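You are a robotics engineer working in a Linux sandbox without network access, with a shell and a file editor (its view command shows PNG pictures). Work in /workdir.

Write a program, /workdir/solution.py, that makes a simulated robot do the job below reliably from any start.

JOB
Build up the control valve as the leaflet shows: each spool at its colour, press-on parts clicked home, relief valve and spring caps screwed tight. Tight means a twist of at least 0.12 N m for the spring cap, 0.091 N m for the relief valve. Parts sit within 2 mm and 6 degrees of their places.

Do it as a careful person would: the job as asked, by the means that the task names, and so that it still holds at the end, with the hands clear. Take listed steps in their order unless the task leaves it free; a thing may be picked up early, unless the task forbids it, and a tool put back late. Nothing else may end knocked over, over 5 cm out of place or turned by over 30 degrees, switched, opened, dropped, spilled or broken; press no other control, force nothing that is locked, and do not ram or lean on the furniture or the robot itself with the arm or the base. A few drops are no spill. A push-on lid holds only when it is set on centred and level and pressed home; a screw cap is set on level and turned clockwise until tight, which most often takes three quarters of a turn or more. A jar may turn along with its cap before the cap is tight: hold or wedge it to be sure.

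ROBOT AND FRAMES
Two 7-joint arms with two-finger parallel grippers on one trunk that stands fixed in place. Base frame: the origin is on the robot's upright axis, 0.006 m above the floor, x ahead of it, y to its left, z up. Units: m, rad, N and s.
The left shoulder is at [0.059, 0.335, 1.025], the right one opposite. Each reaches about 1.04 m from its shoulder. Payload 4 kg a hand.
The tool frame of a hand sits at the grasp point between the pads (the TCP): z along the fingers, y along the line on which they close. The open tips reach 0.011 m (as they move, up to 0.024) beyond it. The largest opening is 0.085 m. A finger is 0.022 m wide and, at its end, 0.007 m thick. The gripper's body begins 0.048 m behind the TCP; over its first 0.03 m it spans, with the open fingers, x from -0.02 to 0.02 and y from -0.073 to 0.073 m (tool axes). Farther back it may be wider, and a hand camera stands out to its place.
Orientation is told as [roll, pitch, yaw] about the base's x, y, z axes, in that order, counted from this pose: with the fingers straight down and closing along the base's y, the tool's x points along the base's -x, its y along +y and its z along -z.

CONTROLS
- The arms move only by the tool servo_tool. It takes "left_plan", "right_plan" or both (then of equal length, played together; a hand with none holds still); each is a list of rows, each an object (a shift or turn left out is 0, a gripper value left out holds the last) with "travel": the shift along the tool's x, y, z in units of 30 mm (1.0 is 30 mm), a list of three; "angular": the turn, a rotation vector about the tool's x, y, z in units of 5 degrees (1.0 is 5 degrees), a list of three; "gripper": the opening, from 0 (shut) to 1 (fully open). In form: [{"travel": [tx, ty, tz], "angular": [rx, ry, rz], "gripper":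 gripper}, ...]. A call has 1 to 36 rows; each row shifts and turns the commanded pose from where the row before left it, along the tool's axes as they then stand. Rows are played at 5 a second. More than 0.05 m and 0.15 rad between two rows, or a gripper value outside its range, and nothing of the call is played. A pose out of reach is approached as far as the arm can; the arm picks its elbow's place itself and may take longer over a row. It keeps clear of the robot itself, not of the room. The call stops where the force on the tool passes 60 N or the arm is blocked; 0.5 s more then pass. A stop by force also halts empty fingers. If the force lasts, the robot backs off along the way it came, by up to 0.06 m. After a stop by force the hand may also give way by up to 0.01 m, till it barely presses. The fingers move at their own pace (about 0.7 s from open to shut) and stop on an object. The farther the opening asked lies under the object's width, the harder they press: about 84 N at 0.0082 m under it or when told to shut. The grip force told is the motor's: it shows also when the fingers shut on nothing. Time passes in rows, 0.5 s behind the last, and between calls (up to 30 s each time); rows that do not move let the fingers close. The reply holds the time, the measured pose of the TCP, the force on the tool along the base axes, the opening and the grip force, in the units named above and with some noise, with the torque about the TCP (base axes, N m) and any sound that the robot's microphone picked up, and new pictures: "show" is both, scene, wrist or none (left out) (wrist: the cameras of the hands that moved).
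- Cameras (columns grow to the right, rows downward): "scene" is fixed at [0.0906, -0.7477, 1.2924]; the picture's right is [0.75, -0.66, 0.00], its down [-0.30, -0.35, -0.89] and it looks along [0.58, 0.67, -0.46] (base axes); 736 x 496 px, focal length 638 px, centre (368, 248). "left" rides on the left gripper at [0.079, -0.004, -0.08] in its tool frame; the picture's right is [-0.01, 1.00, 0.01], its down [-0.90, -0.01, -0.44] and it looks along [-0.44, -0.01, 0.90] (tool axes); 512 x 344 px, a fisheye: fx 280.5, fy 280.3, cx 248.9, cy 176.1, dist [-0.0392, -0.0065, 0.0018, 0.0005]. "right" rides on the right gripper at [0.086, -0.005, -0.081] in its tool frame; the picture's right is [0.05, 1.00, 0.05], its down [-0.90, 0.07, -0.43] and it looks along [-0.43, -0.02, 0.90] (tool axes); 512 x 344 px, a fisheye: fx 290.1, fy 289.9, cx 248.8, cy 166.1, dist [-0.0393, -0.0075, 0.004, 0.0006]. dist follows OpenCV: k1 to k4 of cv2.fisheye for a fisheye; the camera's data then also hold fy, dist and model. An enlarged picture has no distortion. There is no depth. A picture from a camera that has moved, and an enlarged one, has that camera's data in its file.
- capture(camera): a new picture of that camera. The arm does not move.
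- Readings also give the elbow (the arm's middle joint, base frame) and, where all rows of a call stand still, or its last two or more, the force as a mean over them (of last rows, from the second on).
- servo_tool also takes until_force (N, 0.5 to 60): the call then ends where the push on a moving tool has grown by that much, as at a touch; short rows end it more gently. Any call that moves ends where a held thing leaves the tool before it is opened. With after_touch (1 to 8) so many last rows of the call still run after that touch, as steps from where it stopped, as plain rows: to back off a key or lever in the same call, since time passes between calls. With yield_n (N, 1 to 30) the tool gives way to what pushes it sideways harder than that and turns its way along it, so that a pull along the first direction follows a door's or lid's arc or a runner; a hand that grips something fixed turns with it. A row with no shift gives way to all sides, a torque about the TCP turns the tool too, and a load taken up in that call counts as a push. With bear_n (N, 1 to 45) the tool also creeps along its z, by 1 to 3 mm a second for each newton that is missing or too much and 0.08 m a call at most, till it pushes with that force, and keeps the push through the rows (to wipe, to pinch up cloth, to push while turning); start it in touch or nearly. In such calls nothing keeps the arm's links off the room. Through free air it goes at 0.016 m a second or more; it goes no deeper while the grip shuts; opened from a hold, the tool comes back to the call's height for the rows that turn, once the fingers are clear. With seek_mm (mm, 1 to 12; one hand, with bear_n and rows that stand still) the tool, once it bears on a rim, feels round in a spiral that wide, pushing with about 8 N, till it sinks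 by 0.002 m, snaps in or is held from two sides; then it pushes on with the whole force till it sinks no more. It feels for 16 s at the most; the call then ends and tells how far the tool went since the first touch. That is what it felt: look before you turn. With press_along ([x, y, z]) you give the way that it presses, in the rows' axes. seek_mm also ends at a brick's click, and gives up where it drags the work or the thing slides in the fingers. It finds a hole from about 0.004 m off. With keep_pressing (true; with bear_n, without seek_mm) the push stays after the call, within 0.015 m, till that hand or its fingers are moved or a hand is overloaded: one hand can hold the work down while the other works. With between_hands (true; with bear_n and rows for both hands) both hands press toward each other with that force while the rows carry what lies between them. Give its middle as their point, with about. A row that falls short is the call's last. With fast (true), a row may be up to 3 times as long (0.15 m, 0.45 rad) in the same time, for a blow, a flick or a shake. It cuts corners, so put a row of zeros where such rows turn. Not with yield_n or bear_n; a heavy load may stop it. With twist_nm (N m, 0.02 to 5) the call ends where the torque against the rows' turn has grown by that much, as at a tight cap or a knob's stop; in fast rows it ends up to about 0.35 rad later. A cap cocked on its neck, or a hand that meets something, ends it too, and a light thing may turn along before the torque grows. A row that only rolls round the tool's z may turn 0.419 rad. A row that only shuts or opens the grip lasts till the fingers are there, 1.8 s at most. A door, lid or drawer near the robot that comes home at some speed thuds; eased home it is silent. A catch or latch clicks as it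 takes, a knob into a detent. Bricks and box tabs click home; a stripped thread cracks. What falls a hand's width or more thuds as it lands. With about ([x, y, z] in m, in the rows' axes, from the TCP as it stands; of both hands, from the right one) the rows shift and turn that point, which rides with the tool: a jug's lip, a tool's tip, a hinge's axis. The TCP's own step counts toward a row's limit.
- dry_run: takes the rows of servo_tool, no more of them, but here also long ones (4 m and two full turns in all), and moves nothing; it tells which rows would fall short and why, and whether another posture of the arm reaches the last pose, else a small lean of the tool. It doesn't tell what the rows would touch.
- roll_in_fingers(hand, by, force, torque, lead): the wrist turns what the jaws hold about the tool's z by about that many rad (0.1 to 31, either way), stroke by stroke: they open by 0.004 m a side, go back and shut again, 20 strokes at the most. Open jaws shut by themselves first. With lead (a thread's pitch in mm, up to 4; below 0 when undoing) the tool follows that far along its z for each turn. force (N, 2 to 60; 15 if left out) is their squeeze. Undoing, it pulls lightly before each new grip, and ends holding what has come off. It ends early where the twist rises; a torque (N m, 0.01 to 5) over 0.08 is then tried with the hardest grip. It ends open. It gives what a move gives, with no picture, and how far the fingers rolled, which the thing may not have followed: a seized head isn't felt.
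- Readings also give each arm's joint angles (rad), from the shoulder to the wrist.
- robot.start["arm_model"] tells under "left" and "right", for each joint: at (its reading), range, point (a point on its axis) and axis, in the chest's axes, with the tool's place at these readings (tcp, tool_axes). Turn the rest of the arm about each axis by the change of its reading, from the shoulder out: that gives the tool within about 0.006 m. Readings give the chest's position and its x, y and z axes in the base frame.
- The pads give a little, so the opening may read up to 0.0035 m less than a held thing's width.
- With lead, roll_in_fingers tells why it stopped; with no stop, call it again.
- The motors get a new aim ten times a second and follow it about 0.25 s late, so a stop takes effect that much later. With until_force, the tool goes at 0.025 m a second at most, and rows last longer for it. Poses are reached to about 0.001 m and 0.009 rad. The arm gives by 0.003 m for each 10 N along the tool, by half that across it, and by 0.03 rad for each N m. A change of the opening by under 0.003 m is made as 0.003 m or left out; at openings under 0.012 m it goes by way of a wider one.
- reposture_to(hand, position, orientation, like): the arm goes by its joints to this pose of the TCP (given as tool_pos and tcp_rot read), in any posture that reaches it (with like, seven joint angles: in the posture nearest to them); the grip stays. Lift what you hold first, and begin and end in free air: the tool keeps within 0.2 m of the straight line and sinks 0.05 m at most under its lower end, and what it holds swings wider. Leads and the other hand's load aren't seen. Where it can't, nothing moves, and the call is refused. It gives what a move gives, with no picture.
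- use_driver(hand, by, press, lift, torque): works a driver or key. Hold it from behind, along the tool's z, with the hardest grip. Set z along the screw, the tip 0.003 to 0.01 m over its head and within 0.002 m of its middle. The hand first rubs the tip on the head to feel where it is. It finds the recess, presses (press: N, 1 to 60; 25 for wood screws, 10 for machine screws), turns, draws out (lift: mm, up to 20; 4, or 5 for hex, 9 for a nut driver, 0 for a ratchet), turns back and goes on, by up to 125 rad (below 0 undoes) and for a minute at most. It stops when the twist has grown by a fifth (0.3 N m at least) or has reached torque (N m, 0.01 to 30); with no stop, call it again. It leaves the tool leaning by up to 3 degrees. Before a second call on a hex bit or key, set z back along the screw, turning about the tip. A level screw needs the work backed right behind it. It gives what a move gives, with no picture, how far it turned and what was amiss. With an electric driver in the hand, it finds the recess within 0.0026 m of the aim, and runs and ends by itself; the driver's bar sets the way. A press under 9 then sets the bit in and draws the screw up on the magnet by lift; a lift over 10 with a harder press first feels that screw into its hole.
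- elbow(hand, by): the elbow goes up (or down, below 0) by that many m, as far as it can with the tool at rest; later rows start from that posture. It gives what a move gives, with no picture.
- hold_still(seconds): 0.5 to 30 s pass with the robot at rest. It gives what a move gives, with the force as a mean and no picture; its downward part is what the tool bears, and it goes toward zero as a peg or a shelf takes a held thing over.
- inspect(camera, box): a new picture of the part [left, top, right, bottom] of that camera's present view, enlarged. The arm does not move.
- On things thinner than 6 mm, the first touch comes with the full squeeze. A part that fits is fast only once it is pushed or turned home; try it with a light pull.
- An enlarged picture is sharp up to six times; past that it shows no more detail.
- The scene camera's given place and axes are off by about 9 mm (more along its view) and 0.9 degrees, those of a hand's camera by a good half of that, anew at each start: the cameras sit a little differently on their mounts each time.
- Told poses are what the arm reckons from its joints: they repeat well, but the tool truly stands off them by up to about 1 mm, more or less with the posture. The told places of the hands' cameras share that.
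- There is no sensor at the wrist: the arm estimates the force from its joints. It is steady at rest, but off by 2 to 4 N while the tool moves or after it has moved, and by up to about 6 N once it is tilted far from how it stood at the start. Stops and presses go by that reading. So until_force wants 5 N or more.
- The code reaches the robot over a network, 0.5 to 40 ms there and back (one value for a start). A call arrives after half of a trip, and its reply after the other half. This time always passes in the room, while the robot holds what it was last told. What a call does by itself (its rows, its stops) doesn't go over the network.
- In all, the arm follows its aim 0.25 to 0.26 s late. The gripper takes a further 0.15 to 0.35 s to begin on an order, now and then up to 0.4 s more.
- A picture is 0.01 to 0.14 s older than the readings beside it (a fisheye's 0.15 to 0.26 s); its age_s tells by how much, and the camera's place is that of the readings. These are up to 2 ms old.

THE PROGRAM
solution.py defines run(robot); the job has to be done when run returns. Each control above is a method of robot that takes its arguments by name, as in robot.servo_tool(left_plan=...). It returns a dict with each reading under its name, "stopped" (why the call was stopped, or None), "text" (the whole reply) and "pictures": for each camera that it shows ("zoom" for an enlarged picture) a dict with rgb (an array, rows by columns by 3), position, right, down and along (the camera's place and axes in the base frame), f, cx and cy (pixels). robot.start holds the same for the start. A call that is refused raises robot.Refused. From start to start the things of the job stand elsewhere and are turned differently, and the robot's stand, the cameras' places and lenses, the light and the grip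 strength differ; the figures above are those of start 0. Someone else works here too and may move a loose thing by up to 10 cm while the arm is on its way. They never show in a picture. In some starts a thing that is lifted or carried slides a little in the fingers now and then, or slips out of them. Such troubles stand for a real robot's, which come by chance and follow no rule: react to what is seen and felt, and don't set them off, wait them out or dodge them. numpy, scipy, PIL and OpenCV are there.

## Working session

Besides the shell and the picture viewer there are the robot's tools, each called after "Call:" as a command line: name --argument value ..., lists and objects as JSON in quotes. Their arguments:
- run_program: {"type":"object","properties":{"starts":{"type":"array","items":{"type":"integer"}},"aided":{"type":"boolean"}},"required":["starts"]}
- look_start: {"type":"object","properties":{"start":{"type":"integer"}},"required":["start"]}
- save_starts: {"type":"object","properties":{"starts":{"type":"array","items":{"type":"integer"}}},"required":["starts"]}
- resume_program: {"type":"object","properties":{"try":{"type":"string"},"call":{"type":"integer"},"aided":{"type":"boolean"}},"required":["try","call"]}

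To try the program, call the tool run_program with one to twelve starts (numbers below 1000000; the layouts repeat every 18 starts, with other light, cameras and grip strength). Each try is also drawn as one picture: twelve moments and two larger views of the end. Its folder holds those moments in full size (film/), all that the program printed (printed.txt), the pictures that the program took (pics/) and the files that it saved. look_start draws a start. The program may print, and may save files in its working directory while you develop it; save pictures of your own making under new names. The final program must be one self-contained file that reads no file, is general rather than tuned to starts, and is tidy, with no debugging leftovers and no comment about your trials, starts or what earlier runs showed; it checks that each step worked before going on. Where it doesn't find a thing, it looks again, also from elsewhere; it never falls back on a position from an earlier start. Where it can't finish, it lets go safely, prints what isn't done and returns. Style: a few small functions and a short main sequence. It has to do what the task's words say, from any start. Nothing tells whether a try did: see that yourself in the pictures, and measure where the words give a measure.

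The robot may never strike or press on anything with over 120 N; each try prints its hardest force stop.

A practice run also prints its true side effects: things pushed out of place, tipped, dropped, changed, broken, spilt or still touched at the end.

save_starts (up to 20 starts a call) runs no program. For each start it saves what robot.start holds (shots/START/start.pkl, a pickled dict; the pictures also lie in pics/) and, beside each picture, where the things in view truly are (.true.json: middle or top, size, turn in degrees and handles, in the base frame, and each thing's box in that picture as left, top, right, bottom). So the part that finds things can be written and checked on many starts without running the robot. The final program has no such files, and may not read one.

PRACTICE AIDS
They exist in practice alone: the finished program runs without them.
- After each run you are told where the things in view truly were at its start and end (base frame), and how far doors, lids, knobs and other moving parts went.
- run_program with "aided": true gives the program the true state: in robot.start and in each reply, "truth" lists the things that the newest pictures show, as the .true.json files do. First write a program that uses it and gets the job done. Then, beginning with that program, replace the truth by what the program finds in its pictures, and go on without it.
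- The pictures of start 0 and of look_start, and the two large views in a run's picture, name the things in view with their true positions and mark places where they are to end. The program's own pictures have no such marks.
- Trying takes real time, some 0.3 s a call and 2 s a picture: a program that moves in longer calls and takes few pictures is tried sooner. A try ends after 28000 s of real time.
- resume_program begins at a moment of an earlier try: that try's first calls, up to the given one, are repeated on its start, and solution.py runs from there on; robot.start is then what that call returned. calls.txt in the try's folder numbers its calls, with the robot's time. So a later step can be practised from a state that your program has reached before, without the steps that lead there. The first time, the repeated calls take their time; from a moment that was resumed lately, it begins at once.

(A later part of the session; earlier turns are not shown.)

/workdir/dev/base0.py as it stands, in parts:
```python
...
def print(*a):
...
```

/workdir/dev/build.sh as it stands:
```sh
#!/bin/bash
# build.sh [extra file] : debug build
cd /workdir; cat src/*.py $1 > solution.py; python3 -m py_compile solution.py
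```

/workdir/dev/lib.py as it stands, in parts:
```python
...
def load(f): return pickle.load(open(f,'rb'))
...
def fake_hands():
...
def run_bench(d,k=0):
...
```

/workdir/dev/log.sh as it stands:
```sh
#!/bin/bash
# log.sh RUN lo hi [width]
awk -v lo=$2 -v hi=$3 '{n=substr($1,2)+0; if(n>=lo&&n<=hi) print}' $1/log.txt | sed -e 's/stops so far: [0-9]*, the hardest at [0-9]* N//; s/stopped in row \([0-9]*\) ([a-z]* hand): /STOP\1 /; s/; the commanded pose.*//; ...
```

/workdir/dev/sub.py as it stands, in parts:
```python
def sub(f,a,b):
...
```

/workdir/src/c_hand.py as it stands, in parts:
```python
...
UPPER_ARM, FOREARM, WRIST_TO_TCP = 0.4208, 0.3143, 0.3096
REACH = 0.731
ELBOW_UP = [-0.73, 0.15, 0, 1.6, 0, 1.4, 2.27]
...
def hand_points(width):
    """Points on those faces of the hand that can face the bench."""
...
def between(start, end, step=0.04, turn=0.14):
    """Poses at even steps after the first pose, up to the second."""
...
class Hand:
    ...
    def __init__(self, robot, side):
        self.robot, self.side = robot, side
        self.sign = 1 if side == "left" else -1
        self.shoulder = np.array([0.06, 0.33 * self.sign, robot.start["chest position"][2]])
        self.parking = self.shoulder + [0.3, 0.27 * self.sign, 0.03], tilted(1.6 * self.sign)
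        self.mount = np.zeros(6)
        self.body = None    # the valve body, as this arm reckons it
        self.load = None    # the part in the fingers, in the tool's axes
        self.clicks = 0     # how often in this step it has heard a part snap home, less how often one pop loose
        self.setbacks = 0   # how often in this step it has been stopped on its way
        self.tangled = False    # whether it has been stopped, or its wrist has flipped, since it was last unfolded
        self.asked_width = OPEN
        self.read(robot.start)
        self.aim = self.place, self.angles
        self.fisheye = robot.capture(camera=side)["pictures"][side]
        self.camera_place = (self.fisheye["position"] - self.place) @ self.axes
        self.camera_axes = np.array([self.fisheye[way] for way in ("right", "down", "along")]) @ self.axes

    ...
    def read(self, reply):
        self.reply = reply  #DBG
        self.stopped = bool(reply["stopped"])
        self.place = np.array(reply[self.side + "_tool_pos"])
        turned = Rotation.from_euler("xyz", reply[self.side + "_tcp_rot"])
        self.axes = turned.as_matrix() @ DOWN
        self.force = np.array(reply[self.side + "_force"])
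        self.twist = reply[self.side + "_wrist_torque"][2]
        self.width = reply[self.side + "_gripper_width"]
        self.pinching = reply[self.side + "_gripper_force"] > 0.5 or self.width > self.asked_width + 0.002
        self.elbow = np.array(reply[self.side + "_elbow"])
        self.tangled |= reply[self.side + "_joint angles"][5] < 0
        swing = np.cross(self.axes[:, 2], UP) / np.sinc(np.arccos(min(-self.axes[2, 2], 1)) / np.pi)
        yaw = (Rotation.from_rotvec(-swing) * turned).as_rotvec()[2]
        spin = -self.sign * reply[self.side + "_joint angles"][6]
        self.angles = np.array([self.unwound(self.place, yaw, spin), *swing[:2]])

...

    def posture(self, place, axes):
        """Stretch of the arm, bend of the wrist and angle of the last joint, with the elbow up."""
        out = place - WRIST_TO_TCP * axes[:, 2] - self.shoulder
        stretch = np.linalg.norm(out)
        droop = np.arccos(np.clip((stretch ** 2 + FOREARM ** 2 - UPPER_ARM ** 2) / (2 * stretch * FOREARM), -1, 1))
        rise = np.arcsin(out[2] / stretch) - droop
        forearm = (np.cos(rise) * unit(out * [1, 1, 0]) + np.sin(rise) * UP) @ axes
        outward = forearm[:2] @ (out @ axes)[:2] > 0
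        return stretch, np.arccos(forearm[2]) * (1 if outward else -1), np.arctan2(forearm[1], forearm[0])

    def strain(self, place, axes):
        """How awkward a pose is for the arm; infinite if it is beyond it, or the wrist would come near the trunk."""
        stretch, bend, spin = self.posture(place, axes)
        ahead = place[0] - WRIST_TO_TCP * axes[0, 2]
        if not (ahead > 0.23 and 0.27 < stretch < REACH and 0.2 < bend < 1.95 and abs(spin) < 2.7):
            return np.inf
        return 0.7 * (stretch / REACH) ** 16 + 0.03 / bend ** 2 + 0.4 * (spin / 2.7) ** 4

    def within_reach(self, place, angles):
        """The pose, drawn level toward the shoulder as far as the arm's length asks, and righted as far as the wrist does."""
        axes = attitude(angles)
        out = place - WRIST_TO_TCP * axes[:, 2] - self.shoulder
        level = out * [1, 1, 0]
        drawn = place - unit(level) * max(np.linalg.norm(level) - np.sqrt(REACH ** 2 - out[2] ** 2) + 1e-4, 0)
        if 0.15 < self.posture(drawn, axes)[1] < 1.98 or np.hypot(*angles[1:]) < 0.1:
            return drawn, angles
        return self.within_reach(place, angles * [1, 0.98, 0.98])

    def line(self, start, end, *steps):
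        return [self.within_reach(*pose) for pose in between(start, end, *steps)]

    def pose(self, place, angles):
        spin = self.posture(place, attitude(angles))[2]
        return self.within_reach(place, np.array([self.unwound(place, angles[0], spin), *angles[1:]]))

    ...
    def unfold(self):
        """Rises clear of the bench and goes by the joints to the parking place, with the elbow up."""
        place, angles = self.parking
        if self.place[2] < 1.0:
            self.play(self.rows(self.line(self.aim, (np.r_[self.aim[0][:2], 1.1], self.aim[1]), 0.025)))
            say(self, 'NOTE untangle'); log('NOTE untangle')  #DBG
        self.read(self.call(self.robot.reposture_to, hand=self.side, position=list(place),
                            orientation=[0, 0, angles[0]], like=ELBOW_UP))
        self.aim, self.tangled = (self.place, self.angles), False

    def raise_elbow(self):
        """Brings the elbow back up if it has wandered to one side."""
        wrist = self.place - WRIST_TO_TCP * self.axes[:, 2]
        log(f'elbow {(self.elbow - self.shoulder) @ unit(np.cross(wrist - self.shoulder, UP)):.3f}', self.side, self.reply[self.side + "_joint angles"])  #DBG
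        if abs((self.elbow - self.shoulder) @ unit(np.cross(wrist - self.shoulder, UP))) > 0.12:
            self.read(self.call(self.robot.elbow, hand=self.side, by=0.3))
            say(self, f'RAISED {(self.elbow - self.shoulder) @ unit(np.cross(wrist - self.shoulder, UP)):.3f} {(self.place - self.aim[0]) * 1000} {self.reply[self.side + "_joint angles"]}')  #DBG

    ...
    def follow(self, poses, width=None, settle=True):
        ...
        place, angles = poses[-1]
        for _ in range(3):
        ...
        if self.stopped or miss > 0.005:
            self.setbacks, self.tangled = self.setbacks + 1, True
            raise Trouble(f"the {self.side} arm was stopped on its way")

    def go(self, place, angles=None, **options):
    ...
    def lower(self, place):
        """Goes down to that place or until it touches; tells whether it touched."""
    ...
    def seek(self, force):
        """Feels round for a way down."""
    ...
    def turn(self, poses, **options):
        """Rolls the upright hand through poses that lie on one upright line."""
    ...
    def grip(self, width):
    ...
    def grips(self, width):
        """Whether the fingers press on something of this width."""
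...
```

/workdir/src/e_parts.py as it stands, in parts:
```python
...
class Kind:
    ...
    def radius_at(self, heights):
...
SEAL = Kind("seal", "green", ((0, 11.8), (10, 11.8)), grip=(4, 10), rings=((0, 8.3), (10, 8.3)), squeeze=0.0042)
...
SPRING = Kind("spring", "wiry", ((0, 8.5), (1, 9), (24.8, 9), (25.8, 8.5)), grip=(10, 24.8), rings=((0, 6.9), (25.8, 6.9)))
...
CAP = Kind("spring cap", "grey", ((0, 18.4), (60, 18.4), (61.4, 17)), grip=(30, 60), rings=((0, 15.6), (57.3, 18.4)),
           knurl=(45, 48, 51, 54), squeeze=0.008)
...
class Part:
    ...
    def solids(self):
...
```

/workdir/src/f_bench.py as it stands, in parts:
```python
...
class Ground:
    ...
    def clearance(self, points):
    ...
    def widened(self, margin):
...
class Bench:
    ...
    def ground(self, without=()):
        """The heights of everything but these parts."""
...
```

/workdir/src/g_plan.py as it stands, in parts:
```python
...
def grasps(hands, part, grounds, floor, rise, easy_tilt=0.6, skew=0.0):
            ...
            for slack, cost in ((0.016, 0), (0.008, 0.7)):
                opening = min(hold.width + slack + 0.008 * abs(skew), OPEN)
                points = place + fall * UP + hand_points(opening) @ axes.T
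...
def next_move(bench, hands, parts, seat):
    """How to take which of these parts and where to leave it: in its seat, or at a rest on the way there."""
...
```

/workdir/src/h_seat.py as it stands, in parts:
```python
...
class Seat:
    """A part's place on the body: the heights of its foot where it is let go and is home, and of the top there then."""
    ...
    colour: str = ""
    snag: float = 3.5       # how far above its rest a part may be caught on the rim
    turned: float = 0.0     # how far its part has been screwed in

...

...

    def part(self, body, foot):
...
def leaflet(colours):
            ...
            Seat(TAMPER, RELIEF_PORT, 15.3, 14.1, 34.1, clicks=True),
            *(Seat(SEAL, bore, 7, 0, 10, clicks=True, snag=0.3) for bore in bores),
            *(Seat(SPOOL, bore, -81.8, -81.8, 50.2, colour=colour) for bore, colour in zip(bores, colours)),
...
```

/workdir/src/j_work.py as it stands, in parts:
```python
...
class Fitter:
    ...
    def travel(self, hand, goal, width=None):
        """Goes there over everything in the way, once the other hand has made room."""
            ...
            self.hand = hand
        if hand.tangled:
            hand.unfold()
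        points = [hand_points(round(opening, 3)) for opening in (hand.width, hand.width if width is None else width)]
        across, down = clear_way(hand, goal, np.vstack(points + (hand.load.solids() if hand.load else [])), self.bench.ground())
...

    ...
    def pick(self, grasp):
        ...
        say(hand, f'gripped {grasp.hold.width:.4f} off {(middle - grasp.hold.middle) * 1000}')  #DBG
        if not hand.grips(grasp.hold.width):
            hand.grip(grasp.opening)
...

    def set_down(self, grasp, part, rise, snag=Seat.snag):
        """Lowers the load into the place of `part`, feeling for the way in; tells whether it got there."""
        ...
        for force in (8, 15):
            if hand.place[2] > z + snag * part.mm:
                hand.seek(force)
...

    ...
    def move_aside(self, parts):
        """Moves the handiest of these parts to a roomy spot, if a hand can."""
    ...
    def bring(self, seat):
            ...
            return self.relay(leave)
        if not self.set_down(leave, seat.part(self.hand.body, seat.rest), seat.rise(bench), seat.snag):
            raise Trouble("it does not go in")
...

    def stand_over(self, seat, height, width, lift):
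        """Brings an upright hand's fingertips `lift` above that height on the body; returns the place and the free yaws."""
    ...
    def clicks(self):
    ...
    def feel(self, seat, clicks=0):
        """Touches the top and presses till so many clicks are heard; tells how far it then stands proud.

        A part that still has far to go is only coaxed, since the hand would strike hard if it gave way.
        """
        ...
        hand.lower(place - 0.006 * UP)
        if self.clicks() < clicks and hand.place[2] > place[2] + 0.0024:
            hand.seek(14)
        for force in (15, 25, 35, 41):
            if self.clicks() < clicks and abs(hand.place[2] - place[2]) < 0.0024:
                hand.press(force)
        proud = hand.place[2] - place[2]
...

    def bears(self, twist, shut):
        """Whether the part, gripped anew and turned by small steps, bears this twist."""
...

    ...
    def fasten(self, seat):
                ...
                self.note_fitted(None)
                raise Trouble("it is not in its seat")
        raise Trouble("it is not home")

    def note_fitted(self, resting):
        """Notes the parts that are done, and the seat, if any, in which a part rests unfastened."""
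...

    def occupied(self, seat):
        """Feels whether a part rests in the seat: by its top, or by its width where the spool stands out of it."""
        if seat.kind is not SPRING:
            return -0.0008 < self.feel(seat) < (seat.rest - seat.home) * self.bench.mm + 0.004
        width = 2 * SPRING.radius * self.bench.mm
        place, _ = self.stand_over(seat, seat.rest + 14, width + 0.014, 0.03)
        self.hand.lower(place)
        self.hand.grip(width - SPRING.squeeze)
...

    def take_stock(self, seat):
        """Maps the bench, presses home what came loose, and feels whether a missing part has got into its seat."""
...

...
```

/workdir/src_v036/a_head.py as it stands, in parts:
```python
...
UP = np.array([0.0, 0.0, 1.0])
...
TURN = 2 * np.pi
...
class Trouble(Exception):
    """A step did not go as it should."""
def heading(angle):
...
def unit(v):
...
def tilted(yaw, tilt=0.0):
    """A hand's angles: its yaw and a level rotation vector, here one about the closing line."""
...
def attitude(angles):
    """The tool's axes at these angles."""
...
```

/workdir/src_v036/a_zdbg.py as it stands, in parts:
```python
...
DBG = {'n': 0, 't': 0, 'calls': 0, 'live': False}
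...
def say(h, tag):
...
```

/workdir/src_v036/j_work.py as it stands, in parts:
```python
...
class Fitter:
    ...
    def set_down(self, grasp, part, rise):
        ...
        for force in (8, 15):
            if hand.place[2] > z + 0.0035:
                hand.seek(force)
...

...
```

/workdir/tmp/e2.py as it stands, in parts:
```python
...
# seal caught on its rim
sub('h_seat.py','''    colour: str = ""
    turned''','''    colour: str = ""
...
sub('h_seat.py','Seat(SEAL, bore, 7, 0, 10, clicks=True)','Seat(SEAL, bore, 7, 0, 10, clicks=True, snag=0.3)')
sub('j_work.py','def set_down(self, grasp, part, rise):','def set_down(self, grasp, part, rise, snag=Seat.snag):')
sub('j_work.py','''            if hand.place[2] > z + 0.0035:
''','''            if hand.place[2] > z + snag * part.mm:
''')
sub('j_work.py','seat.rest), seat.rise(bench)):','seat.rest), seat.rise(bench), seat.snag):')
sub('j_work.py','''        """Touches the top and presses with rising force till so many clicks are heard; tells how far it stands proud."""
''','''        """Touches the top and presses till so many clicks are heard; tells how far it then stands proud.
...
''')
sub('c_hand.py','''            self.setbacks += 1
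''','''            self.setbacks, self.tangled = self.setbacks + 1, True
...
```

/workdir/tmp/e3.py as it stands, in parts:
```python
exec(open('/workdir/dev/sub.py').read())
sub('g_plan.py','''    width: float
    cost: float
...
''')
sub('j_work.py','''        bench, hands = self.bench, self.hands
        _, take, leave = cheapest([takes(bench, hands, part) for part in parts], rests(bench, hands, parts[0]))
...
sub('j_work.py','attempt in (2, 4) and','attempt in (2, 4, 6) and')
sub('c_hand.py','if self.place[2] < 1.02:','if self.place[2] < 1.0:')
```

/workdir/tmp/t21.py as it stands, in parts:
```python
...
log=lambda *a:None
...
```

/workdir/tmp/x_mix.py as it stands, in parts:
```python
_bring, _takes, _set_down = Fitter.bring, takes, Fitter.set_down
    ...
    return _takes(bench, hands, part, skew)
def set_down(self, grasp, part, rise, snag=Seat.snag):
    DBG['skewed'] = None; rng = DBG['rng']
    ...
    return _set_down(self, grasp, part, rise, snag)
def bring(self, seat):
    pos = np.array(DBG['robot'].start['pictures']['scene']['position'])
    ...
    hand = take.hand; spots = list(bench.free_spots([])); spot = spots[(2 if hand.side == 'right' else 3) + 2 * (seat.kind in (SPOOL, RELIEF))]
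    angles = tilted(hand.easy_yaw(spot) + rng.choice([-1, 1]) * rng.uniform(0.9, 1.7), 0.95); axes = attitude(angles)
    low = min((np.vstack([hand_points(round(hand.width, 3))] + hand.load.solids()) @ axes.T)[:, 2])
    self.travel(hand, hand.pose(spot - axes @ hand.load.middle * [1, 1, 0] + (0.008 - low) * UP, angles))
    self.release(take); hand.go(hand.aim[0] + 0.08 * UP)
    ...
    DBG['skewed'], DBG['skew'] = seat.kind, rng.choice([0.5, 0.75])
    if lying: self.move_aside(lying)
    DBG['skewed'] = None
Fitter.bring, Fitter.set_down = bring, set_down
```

```bash
cd /workdir && python3 dev/sum2.py runs/038_* | cut -c1-600
```

```text
## 038_start101 <#62 untangle> T19.2(0.42/1) <#185 move aside tamper cap -0.75> 
  !!#193 tamper cap the fingers did not close on it: 
  !!#213 tamper cap no hand can take it there: <#233 move aside tamper cap -0.75> 
  !!#241 tamper cap the fingers did not close on it: 
  !!#261 tamper cap no hand can take it there: <#279 move aside tamper cap -0.75> 
  !!#287 tamper cap the fingers did not close on it: 
  !!#307 tamper cap no hand can take it there: <#327 move aside tamper cap -0.75> 
  !!#335 tamper cap the fingers did not close on it: 
  !!#355 tamper cap no hand can take it there: V16[(3, '-127.6!'), (4, '-111.4!'), (5, '-111.4!'), (6, '-111.4!')]  END 910s
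## 038_start103 T19.8(0.69/1) <#210 seal off 0.3> seal#221:f6.8 seal#231:f-2.1 seal#235:f-5.6 
  !!#235 seal it is not in its seat: <#262 seal off 3.5> SEEK(seal#268) <#288 seal off 3.5> <#289 untangle> seal#306:f-0.7 
  !!#348 red spool it slipped out of the fingers: <#376 untangle> 
  !!#424 spring TEST forgot: <#449 stock: seated True> <#525 untangle> <#549 untangle> T19.6(0.82/2) SEEK(cap#637) T19.7(0.82/3) T19.7(0.37/2) V16  END 1782s
## 038_start104 FORCE#67 
  !!#67 port plug the right arm was stopped on its way: <#68 untangle> <#146 untangle> T19.9(0.48/1) 
  !!#199 tamper cap the fingers did not close on it: <#247 seal off 0.3> <#267 seal off 3.5> <#291 seal off 3.5> SEEK(spoo#335) 
  !!#367 spring TEST forgot: <#392 stock: seated True> T19.5(0.45/3) <#575 untangle> 
  !!#576 spring cap the robot refused: it found no way there; nothing moved: 
  !!#577 spring cap the robot refused: it found no way there; nothing moved: 
  !!#578 spring cap the robot refused: it found no way there; nothing moved: 
  !!#579 spring cap the robot refused: it found no way there; nothing moved: 
  !!#580 spring cap the robot refused: it found no way there; nothing moved: 
  !!#581 spring cap the robot refused: it found no way there; nothing moved: 
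  !!#582 spring cap the robot refused: it found no way there; nothing moved: 
  !!#583 spring cap the robot refused: it found no way there; nothing moved: V16  END 1325s
## 038_start108 T22.5(0.67/3) <#188 move aside tamper cap -0.75> 
  !!#196 tamper cap the fingers did not close on it: 
  !!#216 tamper cap no hand can take it there: <#234 move aside tamper cap -0.75> 
  !!#242 tamper cap the fingers did not close on it: 
  !!#263 tamper cap no hand can take it there: <#282 move aside tamper cap -0.75> 
  !!#290 tamper cap the fingers did not close on it: 
  !!#310 tamper cap no hand can take it there: <#328 move aside tamper cap -0.75> 
  !!#336 tamper cap the fingers did not close on it: 
  !!#356 tamper cap no hand can take it there: V19[(3, '-111.1!'), (4, '-96.4!'), (5, '-96.4!'), (6, '-96.4!')]  END 926s
## 038_start56 <#88 move aside port plug -0.75> <#150 untangle> <#174 untangle> T21.6(0.45/2) <#250 seal off 0.3> SEEK(seal#256) <#274 seal off 3.5> <#275 untangle> <#296 seal off 3.5> seal#307:f2.5 <#345 move aside spool -0.75> 
  !!#352 blue spool the fingers came down on something: 
  !!#373 blue spool no hand can take it there: <#391 move aside spool -0.75> 
  !!#398 blue spool the fingers came down on something: 
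  !!#418 blue spool no hand can take it there: <#436 move aside spool -0.75> 
  !!#443 blue spool the fingers came down on something: 
  !!#463 blue spool no hand can take it there: <#482 move aside spool -0.75> 
  !!#489 blue spool the fingers came down on something: 
  !!#509 blue spool no hand can take it there: V16[(7, '-81.4!'), (8, '-19.4!'), (9, '-19.4!'), (10, '-124.5!')]  END 1314s
## 038_start60 
  !!#66 port plug the right arm was stopped on its way: <#67 untangle> 
  !!#68 port plug the robot refused: it found no way there; nothing moved: 
  !!#69 port plug the robot refused: it found no way there; nothing moved: 
  !!#70 port plug the robot refused: it found no way there; nothing moved: 
  !!#71 port plug the robot refused: it found no way there; nothing moved: 
  !!#72 port plug the robot refused: it found no way there; nothing moved: 
  !!#73 port plug the robot refused: it found no way there; nothing moved: 
  !!#74 port plug the robot refused: it found no way there; nothing moved: V16[(0, '240.7!'), (1, '240.7!'), (2, '-27.6!'), (3, '-114.3!')]  END 159s
```

```bash
cd /workdir && F='^#[0-9]* [0-9]*s \(slot\|rack\|wring\|identify\|foot\|seen\)'; dev/log.sh runs/038_start104 62 72 400 | grep -v "$F"; echo; dev/log.sh runs/038_start104 566 576 300 | grep -v "$F"; echo; dev/log.sh runs/038_start60 63 68 400 | grep -v "$F"; echo; dev/log.sh runs/038_start103 210 262 200 | grep -v "$F" | grep -v elbow; grep -h 'gripped 0' runs/038_start101/log.txt runs/038_start108/log.txt | cut -c1-200 | awk 'NR>4' | sed 's/off.*Tz//'
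```

```text
#62 147s [gripped 0.0133 off [-0.4864 -0. 0.0013]] r p=[0.4806 -0.0192 0.7738] a=[4.972 0.171 0.043] F=[1.9 0.5 -2.5] Tz=0.18 w=0.0131 gf=18.3
#63 147s gripped in hand [0.6022 -0.355 0.1064] 0.37 w 0.0131 ('port plug', [0.48, -0.018, 0.745], [0.734, 0.756], 1, -96.0) [0.4799 -0.0162 0.746 ]
#65 156s elbow -0.196 right [1.031, 1.051, 1.079, 1.646, 0.096, 0.894, -1.7]
#66 158s [RAISED -0.050 [0.8516 0.84 -0.054 ] [0.627, 0.81, 0.298, 1.625, 0.796, 1.134, -2.283]] r p=[0.5652 -0.3577 0.9027] a=[1.751 -0.933 -0.17 ] F=[-3.9 1.9 -0.8] Tz=0.34 w=0.0131 gf=18.4 right hand out of reach, approached as far as the arm can: row 1
#67 160s [follow miss 59.4] r p=[0.5671 -0.3541 0.8167] a=[1.767 -0.786 -0.173] F=[-3.1 2.8 -1.6] Tz=0.06 w=0.0131 gf=18.9 STOP7 the force on the tool passed its limit at 83 N (the readings are from after the stop)
#67 160s TROUBLE port plug the right arm was stopped on its way
#68 163s [NOTE untangle] r p=[0.5621 -0.3422 1.1016] a=[1.752 -0.839 -0.178] F=[-0.1 1. -0.2] Tz=-0.29 w=0.0131 gf=18.4 
#68 163s NOTE untangle
#70 180s [follow miss 4.5] r p=[0.4786 -0.02 0.8294] a=[4.976 0.161 0.041] F=[1.3 -0.1 -0.7] Tz=0.03 w=0.0131 gf=18.4 
#70 180s elbow 0.054 right [0.37, 0.726, -0.276, 1.599, 0.035, 0.784, 1.234]
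#72 182s carried in hand [0.2059 0.1855 0.0362] 0.34 w 0.0131 ('port plug', [0.48, -0.019, 0.764], [0.753, 0.775], 1, -96.0) [0.4789 -0.0172 0.7652]

#566 1303s elbow -0.064 right [0.033, 0.885, 0.499, 1.054, -0.225, 0.967, -0.48]
#568 1305s MOVE spring cap right cost 6.1 lean -35 hc 0.0 | [0.756 -0.539 0.751] ax [-0.7 0.7 0. ] yaw 2.32 tilt 55 c 3.0 fall 0 open 16 | [0.583 -0.244 0.869] ax [0. 0. 1.] yaw 1.83 tilt -35 c 3.1 fall 0 open 16
#569 1314s elbow -0.185 right [0.501, 1.183, 0.894, 1.658, -0.414, -0.066, -0.698]
#570 1317s [RAISED -0.018 [0.5875 -0.6115 0.1677] [0.056, 0.991, 0.112, 1.637, -1.248, -0.609, 0.564]] r p=[0.7403 -0.522 0.8053] a=[2.323 -0.706 -0.656] F=[-1.6 2.1 0.7] Tz=-0.09 w=0.0511 gf=0.3 right hand out of reach, approached as far as the arm can: row 1 
#572 1320s [lower 0.7600] r p=[0.7401 -0.5219 0.7603] a=[2.323 -0.706 -0.656] F=[-2.4 1.3 1.1] Tz=-0.01 w=0.0511 gf=0.0 
#573 1322s [gripped 0.0350 off [-0.6876 0. -0.36 ]] r p=[0.7401 -0.5218 0.7605] a=[2.323 -0.706 -0.656] F=[-2.3 1.4 1.4] Tz=-0.02 w=0.0352 gf=58.0 
#574 1322s gripped in hand [0.1435 -0.4508 0.2045] 0.39 w 0.0352 ('red-collared spool', [0.583, -0.245, 0.819], [0.756, 0.882], 0, 53.0) [0.7563 -0.5392 0.7517]
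#575 1325s [NOTE untangle] r p=[0.7402 -0.5215 1.0996] a=[2.324 -0.704 -0.656] F=[-1.8 1.4 0.6] Tz=-0.04 w=0.0352 gf=58.3 
#575 1325s NOTE untangle
#576 1325s TROUBLE spring cap the robot refused: it found no way there; nothing moved

#63 150s elbow -0.198 right [0.953, 1.443, 1.335, 1.255, -0.396, 1.196, -1.527]
#64 153s [RAISED -0.044 [0.0882 0.4854 0.4602] [0.569, 1.089, 0.281, 1.237, 0.665, 1.278, -2.244]] r p=[0.6248 -0.3277 0.8307] a=[1.636 -0.946 -0.063] F=[-3.6 -0.5 0.3] Tz=0.54 w=0.0132 gf=20.5 right hand out of reach, approached as far as the arm can: row 1
#65 155s [follow miss 7.6] r p=[0.6257 -0.3287 0.7742] a=[1.625 -0.913 -0.063] F=[-3.3 -1.1 8.7] Tz=0.51 w=0.0132 gf=20.2
#66 156s [follow miss 7.8] r p=[0.6261 -0.329 0.7745] a=[1.631 -0.916 -0.066] F=[-3.7 -3.6 15.8] Tz=0.6 w=0.0132 gf=20.4
#66 156s TROUBLE port plug the right arm was stopped on its way
#67 159s [NOTE untangle] r p=[0.6272 -0.3065 1.0925] a=[1.635 -0.979 -0.059] F=[-3.9 0.7 -1.2] Tz=0.44 w=0.0132 gf=20.2
#67 159s NOTE untangle
#68 159s TROUBLE port plug the robot refused: it found no way there; nothing moved

#210 493s gripped in hand [0.5 -0.0001 -0.0015] 0.3 w 0.0205 ('spool seal', [0.407, -0.139, 0.745], [0.74, 0.751], 0, 104.0) [0.4071 -0.139 0.7449]
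#210 493s NOTE seal off 0.3
#213 498s carried in hand [0.4183 0.3709 0.0023] 0.27 w 0.0205 ('spool seal', [0.568, -0.178, 0.876], [0.87, 0.881], 0, 119.0) [0.568 -0.1783 0.8754]
#215 501s [lower 0.8745] r p=[0.5669 -0.1784 0.8819] a=[4.976 0.004 -0.001] F=[-4.6 2.5 -0.1] Tz=-0.04 w=0.0236 gf=24.1 STOP5 force
#215 501s set down -1.6 True
#219 507s [lower 0.8773] r p=[0.5665 -0.178 0.8921] a=[4.974 -0.004 -0.004] F=[-3.1 0.7 0.3] Tz=0.04 w=0.0 gf=48.6 STOP4 force
#220 524s [seek 14] r p=[0.5591 -0.1789 0.8901] a=[4.972 -0.004 -0.01 ] F=[-0.4 -1.2 6. ] Tz=-0.01 w=0.0 gf=48.6 went: [-0.007, -0.0011, -0.0014]
#221 525s [follow miss 4.1] r p=[0.5643 -0.1756 0.8963] a=[4.972 0.003 0.008] F=[-1.7 1.2 -1.1] Tz=0.03 w=0.0 gf=48.5
#221 525s felt 6.8 clicked False
#224 529s [lower 0.8773] r p=[0.5669 -0.1768 0.8921] a=[4.971 -0.004 0.001] F=[0.2 0.8 1.3] Tz=0.05 w=0.0 gf=48.4 STOP4 force
#225 542s [seek 14] r p=[0.5707 -0.1849 0.8813] a=[4.974 -0.005 -0.007] F=[-3. 2.5 1.9] Tz=-0.05 w=0.0 gf=49.2 went: [0.0036, -0.0083, -0.0103] STOP8 it sank and bears again, or is held from two sides
#226 544s [press 15] r p=[0.5705 -0.1848 0.8813] a=[4.972 -0.006 -0.014] F=[-4.1 2.7 15.6] Tz=-0.07 w=0.0 gf=48.6
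#227 547s [press 25] r p=[0.5704 -0.1848 0.8812] a=[4.972 -0.007 -0.021] F=[-5.4 1.4 26.7] Tz=-0.05 w=0.0 gf=49.0
#228 549s [press 35] r p=[0.5702 -0.1848 0.8812] a=[4.973 -0.007 -0.029] F=[-5.8 1.5 37.7] Tz=-0.09 w=0.0 gf=49.2
#229 551s [press 41] r p=[0.57 -0.1849 0.8812] a=[4.972 -0.009 -0.036] F=[-5.4 1. 43.5] Tz=-0.08 w=0.0 gf=48.2
#230 553s [press 5] r p=[0.5708 -0.1848 0.8813] a=[4.972 -0.005 -0.007] F=[-3. 2.6 5.3] Tz=0.05 w=0.0 gf=48.4
#231 554s felt -2.1 clicked False
#234 558s [lower 0.8773] r p=[0.5663 -0.1769 0.8777] a=[4.972 0.002 -0.001] F=[-2.1 3.7 1.3] Tz=0.06 w=0.0 gf=48.6
#235 559s felt -5.6 clicked False
#235 559s TROUBLE seal it is not in its seat
#255 607s BENCH [0, 0, 0, 3, 3, 3, 3, 3] [('spring cap', array([-0., -1., 0.])), ('spring cap', array([-1., 0., 0.])), ('spring cap', array([1. , 0.1, 0. ]))]
#255 607s MOVE seal right cost 0.3 lean 0 hc 0.0 | [0.408 -0.436 0.745] ax [0. 0. 1.] yaw 3.67 tilt 0 c 0.2 fall 0 open 16 | [0.566 -0.177 0.861] ax [0. 0. 1.] yaw 4.97 tilt 0 c 0.1 fall 0 open 16
#258 620s MOVE seal right cost 0.2 lean 0 hc 0.0 | [0.408 -0.435 0.745] ax [0. 0. 1.] yaw 3.67 tilt 0 c 0.2 fall 0 open 16 | [0.566 -0.177 0.861] ax [0. 0. 1.] yaw 3.14 tilt 0 c 0.1 fall 0 open 16
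#260 626s [lower 0.7678] r p=[0.4074 -0.4354 0.7675] a=[3.667 0. 0.004] F=[-1.6 3.9 -0.2] Tz=0.05 w=0.0409 gf=0.0
#261 627s [gripped 0.0244 off [1.049 0. -0.2848]] r p=[0.4074 -0.4355 0.7678] a=[3.667 0. 0.004] F=[-1.2 3.4 0.1] Tz=0.04 w=0.0205 gf=3.6
#262 627s gripped in hand [0.5752 -0.2444 -0.0012] 0.29 w 0.0205 ('spool seal', [0.408, -0.435, 0.745], [0.74, 0.751], 0, -12.0) [0.4082 -0.435 0.7452]
#262 627s NOTE seal off 3.5
#192 466s [gripped 0.0189 =0.08 w=0.0265 gf=79.1
#240 599s [gripped 0.0189 =0.0 w=0.026 gf=81.6
#286 729s [gripped 0.0189 =-0.06 w=0.0265 gf=83.7
#334 863s [gripped 0.0189 =0.13 w=0.0265 gf=83.6
#60 154s [gripped 0.0129 =-0.17 w=0.0128 gf=22.1
#83 204s [gripped 0.0129 =0.04 w=0.0128 gf=25.5
#104 241s [gripped 0.0248 =0.01 w=0.0253 gf=42.1
#162 392s [gripped 0.0165 =0.03 w=0.0163 gf=30.2
#195 484s [gripped 0.0165 =-0.02 w=0.023 gf=56.9
#241 617s [gripped 0.0165 =0.02 w=0.023 gf=55.0
#289 751s [gripped 0.0165 =0.1 w=0.0128 gf=0.1
#335 880s [gripped 0.0165 =-0.03 w=0.023 gf=56.3
```

```bash
cd /workdir && cat > tmp/e4.py <<'E'
exec(open('/workdir/dev/sub.py').read())
sub('h_seat.py','''    snag: float = 3.5       # how far above its rest a part may be caught on the rim
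''','')
sub('h_seat.py',', snag=0.3)',')')
sub('j_work.py',', snag=Seat.snag):','):')
sub('j_work.py','z + snag * part.mm:','z + 0.0035:')
sub('j_work.py',', seat.snag):','):')
sub('j_work.py','is only coaxed, since','is only pressed lightly, since')
sub('j_work.py','''        if self.clicks() < clicks and hand.place[2] > place[2] + 0.0024:
            hand.seek(14)
        for force in (15, 25, 35, 41):
            if self.clicks() < clicks and abs(hand.place[2] - place[2]) < 0.0024:
''','''        for force, way_to_go in ((15, 0.008), (25, 0.003), (35, 0.0024), (41, 0.0022)):
            if self.clicks() < clicks and -0.003 < hand.place[2] - place[2] < way_to_go:
''')
sub('c_hand.py','''        self.tangled |= reply[self.side + "_joint angles"][5] < 0
''','')
sub('c_hand.py','''        self.tangled = False    # whether it has been stopped, or its wrist has flipped, since it was last unfolded
''','')
sub('c_hand.py','self.setbacks, self.tangled = self.setbacks + 1, True','self.setbacks += 1')
sub('j_work.py','''        if hand.tangled:
            hand.unfold()
''','')
s=open('/workdir/src/c_hand.py').read()
a=s.index('        """Rises clear of the bench'); b=s.index('    def raise_elbow')
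s=s[:a]+'''        """Goes to the parking place from high above the bench; by the joints if it can, to get the elbow up."""
        place, angles = self.parking
        try:
            self.read(self.robot.reposture_to(hand=self.side, position=list(place), orientation=[0, 0, angles[0]],
                                              like=ELBOW_UP))
            self.aim = self.place, self.angles
        except self.robot.Refused:
            log('NOTE unfold refused')  #DBG
            self.go(place, angles)

'''+s[b:]
a=s.index('    def posture('); b=s.index('    def line(')
s=s[:a]+'''    def posture(self, place, axes):
        """The arm's stretch, the wrist's least bend with the elbow anywhere, and its bend and spin with the elbow up."""
        out = place - WRIST_TO_TCP * axes[:, 2] - self.shoulder
        stretch = np.linalg.norm(out)
        droop = np.arccos(np.clip((stretch ** 2 + FOREARM ** 2 - UPPER_ARM ** 2) / (2 * stretch * FOREARM), -1, 1))
        rise = np.arcsin(out[2] / stretch) - droop
        forearm = (np.cos(rise) * unit(out * [1, 1, 0]) + np.sin(rise) * UP) @ axes
        least = np.arccos(out @ axes[:, 2] / stretch) - droop
        return stretch, least, np.arccos(forearm[2]), np.arctan2(forearm[1], forearm[0])

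    def strain(self, place, axes):
        """How awkward a pose is; infinite if it is out of reach, or the wrist could flip or come near the trunk."""
        stretch, least, bend, spin = self.posture(place, axes)
        ahead = place[0] - WRIST_TO_TCP * axes[0, 2]
        if not (ahead > 0.23 and 0.27 < stretch < REACH and least > 0.15 and bend < 1.95 and abs(spin) < 2.7):
            return np.inf
        return 0.7 * (stretch / REACH) ** 16 + 0.03 / least ** 2 + 0.4 * (spin / 2.7) ** 4

    def within_reach(self, place, angles):
        """The pose, drawn level toward the shoulder and righted as far as the arm and its wrist ask."""
        axes = attitude(angles)
        out = place - WRIST_TO_TCP * axes[:, 2] - self.shoulder
        level = out * [1, 1, 0]
        drawn = place - unit(level) * max(np.linalg.norm(level) - np.sqrt(REACH ** 2 - out[2] ** 2) + 1e-4, 0)
        _, least, bend, _ = self.posture(drawn, axes)
        if least > 0.12 and bend < 1.98 or np.hypot(*angles[1:]) < 0.1:
            return drawn, angles
        return self.within_reach(place, angles * [1, 0.98, 0.98])

'''+s[b:]
s=s.replace('spin = self.posture(place, attitude(angles))[2]','spin = self.posture(place, attitude(angles))[3]')
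open('/workdir/src/c_hand.py','w').write(s)
s=open('/workdir/src/j_work.py').read()
a=s.index('    def occupied('); b=s.index('    def take_stock(')
s=s[:a]+'''    def occupied(self, seat):
        """Feels whether a part rests in the seat: by its width where the spool stands out of it, else by its top."""
        if seat.kind is SPRING:
            return self.pinch(seat)
        return -0.0008 < self.feel(seat) < (seat.rest - seat.home) * self.bench.mm + 0.004

'''+s[b:]
s=s.replace('''    def bears(self''','''    def pinch(self, seat):
        """Centres the part on its seat by closing the fingers on it crosswise; tells whether it is there."""
        kind = seat.kind
        width = 2 * kind.radius_at(kind.grip[0]) * self.bench.mm
        place, yaws = self.stand_over(seat, seat.rest + kind.grip[0], width + 0.014, 0.03)
        hand = self.hand
        hand.lower(place)
        for yaw in yaws[-1] - np.array([0, TURN / 4]):
            hand.turn(between(hand.aim, (hand.aim[0], tilted(yaw)), turn=0.4))
            hand.grip(width - kind.squeeze)
            say(hand, 'pinch')  #DBG
            found = hand.grips(width)
            hand.grip(width + 0.014)
        return found

    def bears(self''')
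s=s.replace('''                raise Trouble("it is not in its seat")
''','''                raise Trouble("it is not in its seat")
            if seat.clicks and proud > 0.002:
                self.pinch(seat)
''')
s=s.replace('if not hand.grips(grasp.hold.width):','if not (hand.pinching if grasp.skew else hand.grips(grasp.hold.width)):')
open('/workdir/src/j_work.py','w').write(s)
sub('g_plan.py','0.008 * abs(skew)','0.016 * abs(skew)')
E
python3 tmp/e4.py; cat tmp/t21.py; cat > tmp/t57.py <<'E'
exec(open('/workdir/dev/lib.py').read())
import io,multiprocessing
cv2.setNumThreads(1)
def one(d):
    H=fake_hands(); B,S=run_bench(d,0); B.loose=[p for p in B.loose if p.kind is CAP]; out=[]
    for k in (16,17,18):
        B.fitted=[s.part(B.body,s.home) for s in S[:k]]; o=''
        for _ in range(5):
            try:
                with contextlib.redirect_stdout(io.StringIO()): a,b=next_move(B,H,B.loose,S[k])
            except Trouble: o+='FAIL'; break
            B.loose.remove(a.part); o+=f'{a.hand.side[0]}{np.degrees(a.tilt):.0f}/{np.degrees(b.tilt):.0f}({a.cost+b.cost:.0f}) '
            if b.part.middle[2]>B.table+0.05: break
            B.loose.append(b.part)
        out.append(o)
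    return d[-9:]+' '+'| '.join(out)
if __name__=='__main__':
    L={int(d.split('start')[1])%18:d for d in sorted(glob.glob('/workdir/runs/03[2-7]_start*')) if os.path.exists(d+'/bench0.pkl')}
    with multiprocessing.Pool(2) as P:
        for r in P.imap(one,[L[k] for k in sorted(L)]): print(r,flush=True)
E
time python3 tmp/t57.py
```

```text
# planner robustness: parts moved to random places incl. right against body / rack
exec(open('/workdir/dev/lib.py').read())
log=lambda *a:None
rng=np.random.default_rng(int(sys.argv[1])); H=fake_hands(); runs=sorted(glob.glob('/workdir/runs/02[68]_*')); fails=0; n=0; t0=time.time()
while time.time()-t0<float(sys.argv[2]):
    d=runs[rng.integers(len(runs))]; B,S=run_bench(d); k=rng.integers(len(S)); seat=S[k]
    B.fitted=[s.part(B.body,s.home) for s in S[:k]]; B.loose=list(filter(None,matches(S[k:],B.loose)))
    if seat.kind in (SPOOL,RELIEF): continue
    p=[p for p in B.loose if seat.suits(p)][0]; g=B.ground([p]); 
    for _ in range(300):
        q=p.resting(np.r_[p.middle[:2]+rng.uniform(-.1,.1,2),B.table],UP if p.axis[2]>0.5 else heading(rng.uniform(0,7)))
        P=np.vstack(q.solids())
        if np.linalg.norm(q.middle-p.middle)<0.1 and g.under(P).max()<B.table+0.002 and g.under(q.middle+CIRCLE*(0.03+p.kind.radius*p.mm)).max()>B.table+0.002: break
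    else: continue
    p.middle,p.axis=q.middle,q.axis; n+=1
    try: next_move(B,H,[p],seat)
    except Trouble:
        fails+=1; print(d[-7:],seat,k,(Rotation.from_euler('z',-B.body.yaw).apply(p.middle-B.body.origin)/B.mm).round()[:2],p.middle[:2].round(2),len(takes(B,H,p)),'near h',round((g.under(q.middle+CIRCLE*(0.03+p.kind.radius*p.mm)).max()-B.table)/B.mm))
print(fails,n)
_start108 l50/-40(7) | r5/5(10) r65/-25(6) | r20/20(15) l65/-25(6) 
_start109 l50/-40(7) | l40/-50(7) r0/0(0) | r40/-50(8) r5/5(0) 
_start110 r-25/65(9) l0/0(0) | r5/5(9) r65/-25(6) | l-5/-5(16) r65/-25(7) 
_start111 r5/5(0) | r50/-40(7) | l40/-50(7) r5/5(0) 
6_start58 r65/-25(6) | r65/-25(6) | r-40/50(7) l0/0(0) 
3_start59 r65/-25(6) | l55/-35(7) | r10/10(14) l65/-25(6) 
6_start60 r55/-35(6) | l55/-35(6) | r-35/55(9) r0/0(0) 
3_start62 r65/-25(6) | l60/-30(6) | r-30/-30(12) l65/-25(6) 
4_start81 r5/5(9) r65/-25(6) | r20/20(10) r65/-25(6) | r-15/-15(11) l65/-25(6) 
_start100 r40/-50(8) r0/0(0) | r5/5(9) r65/-25(6) | r0/0(9) r65/-25(6) 
_start101 r50/-40(7) | r5/5(9) r65/-25(6) | r10/10(10) r65/-25(6) 
_start102 r5/5(9) r65/-25(6) | r15/15(10) r65/-25(6) | r40/40(17) r65/-25(6) 
_start103 r-30/60(8) r0/0(0) | r-5/-5(9) r65/-25(6) | r-0/0(9) r65/-25(6) 
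_start104 r60/-30(6) | r-35/55(8) r0/0(0) | r0/0(9) r65/-25(6) 
_start105 l55/-35(7) | r-5/-5(9) r65/-25(6) | r35/35(12) r65/-25(6) 
_start106 r-30/60(8) r0/0(0) | r-30/60(8) r0/0(0) | r5/5(10) r60/-30(6) 
_start107 r40/-50(7) r0/0(0) | r-10/-10(10) r65/-25(6) | r-20/-20(14) r65/-25(6) 
real	4m4.180s
user	7m39.872s
sys	0m2.018s
```

```bash
cd /workdir && python3 - <<'E'
s=open('tmp/x_mix.py').read()
a=s.index('def set_down'); b=s.index('def bring')
s=s[:a]+'''def set_down(self, grasp, part, rise):
    DBG['skewed'] = None; rng = DBG['rng']
    if part.kind is SEAL and part.middle[2] > self.bench.table + 0.05:
        part = replace(part, middle=part.middle + 0.0026 * heading(rng.uniform(0, TURN)))
    return _set_down(self, grasp, part, rise)
'''+s[b:]
s=s.replace("rng.uniform(0.9, 1.7), 0.95)","rng.uniform(0.5, 1.2), 0.8)").replace("    if lying: self.move_aside(lying)\n    DBG['skewed'] = None","    try:\n        if lying: self.move_aside(lying)\n    finally: DBG['skewed'] = None")
s=s.replace("    self.travel(hand, hand.pose(spot - axes @ hand.load.middle * [1, 1, 0] + (0.008 - low) * UP, angles))","    place = spot - axes @ hand.load.middle * [1, 1, 0]; low = bench.ground().widened(0.004).clearance(place + np.vstack([hand_points(round(hand.width, 3))] + hand.load.solids()) @ axes.T)\n    self.travel(hand, hand.pose(place + (0.008 - low) * UP, angles))")
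open('tmp/x_mix.py','w').write(s)
E
dev/build.sh tmp/x_mix.py
```

```text
(no output)
```

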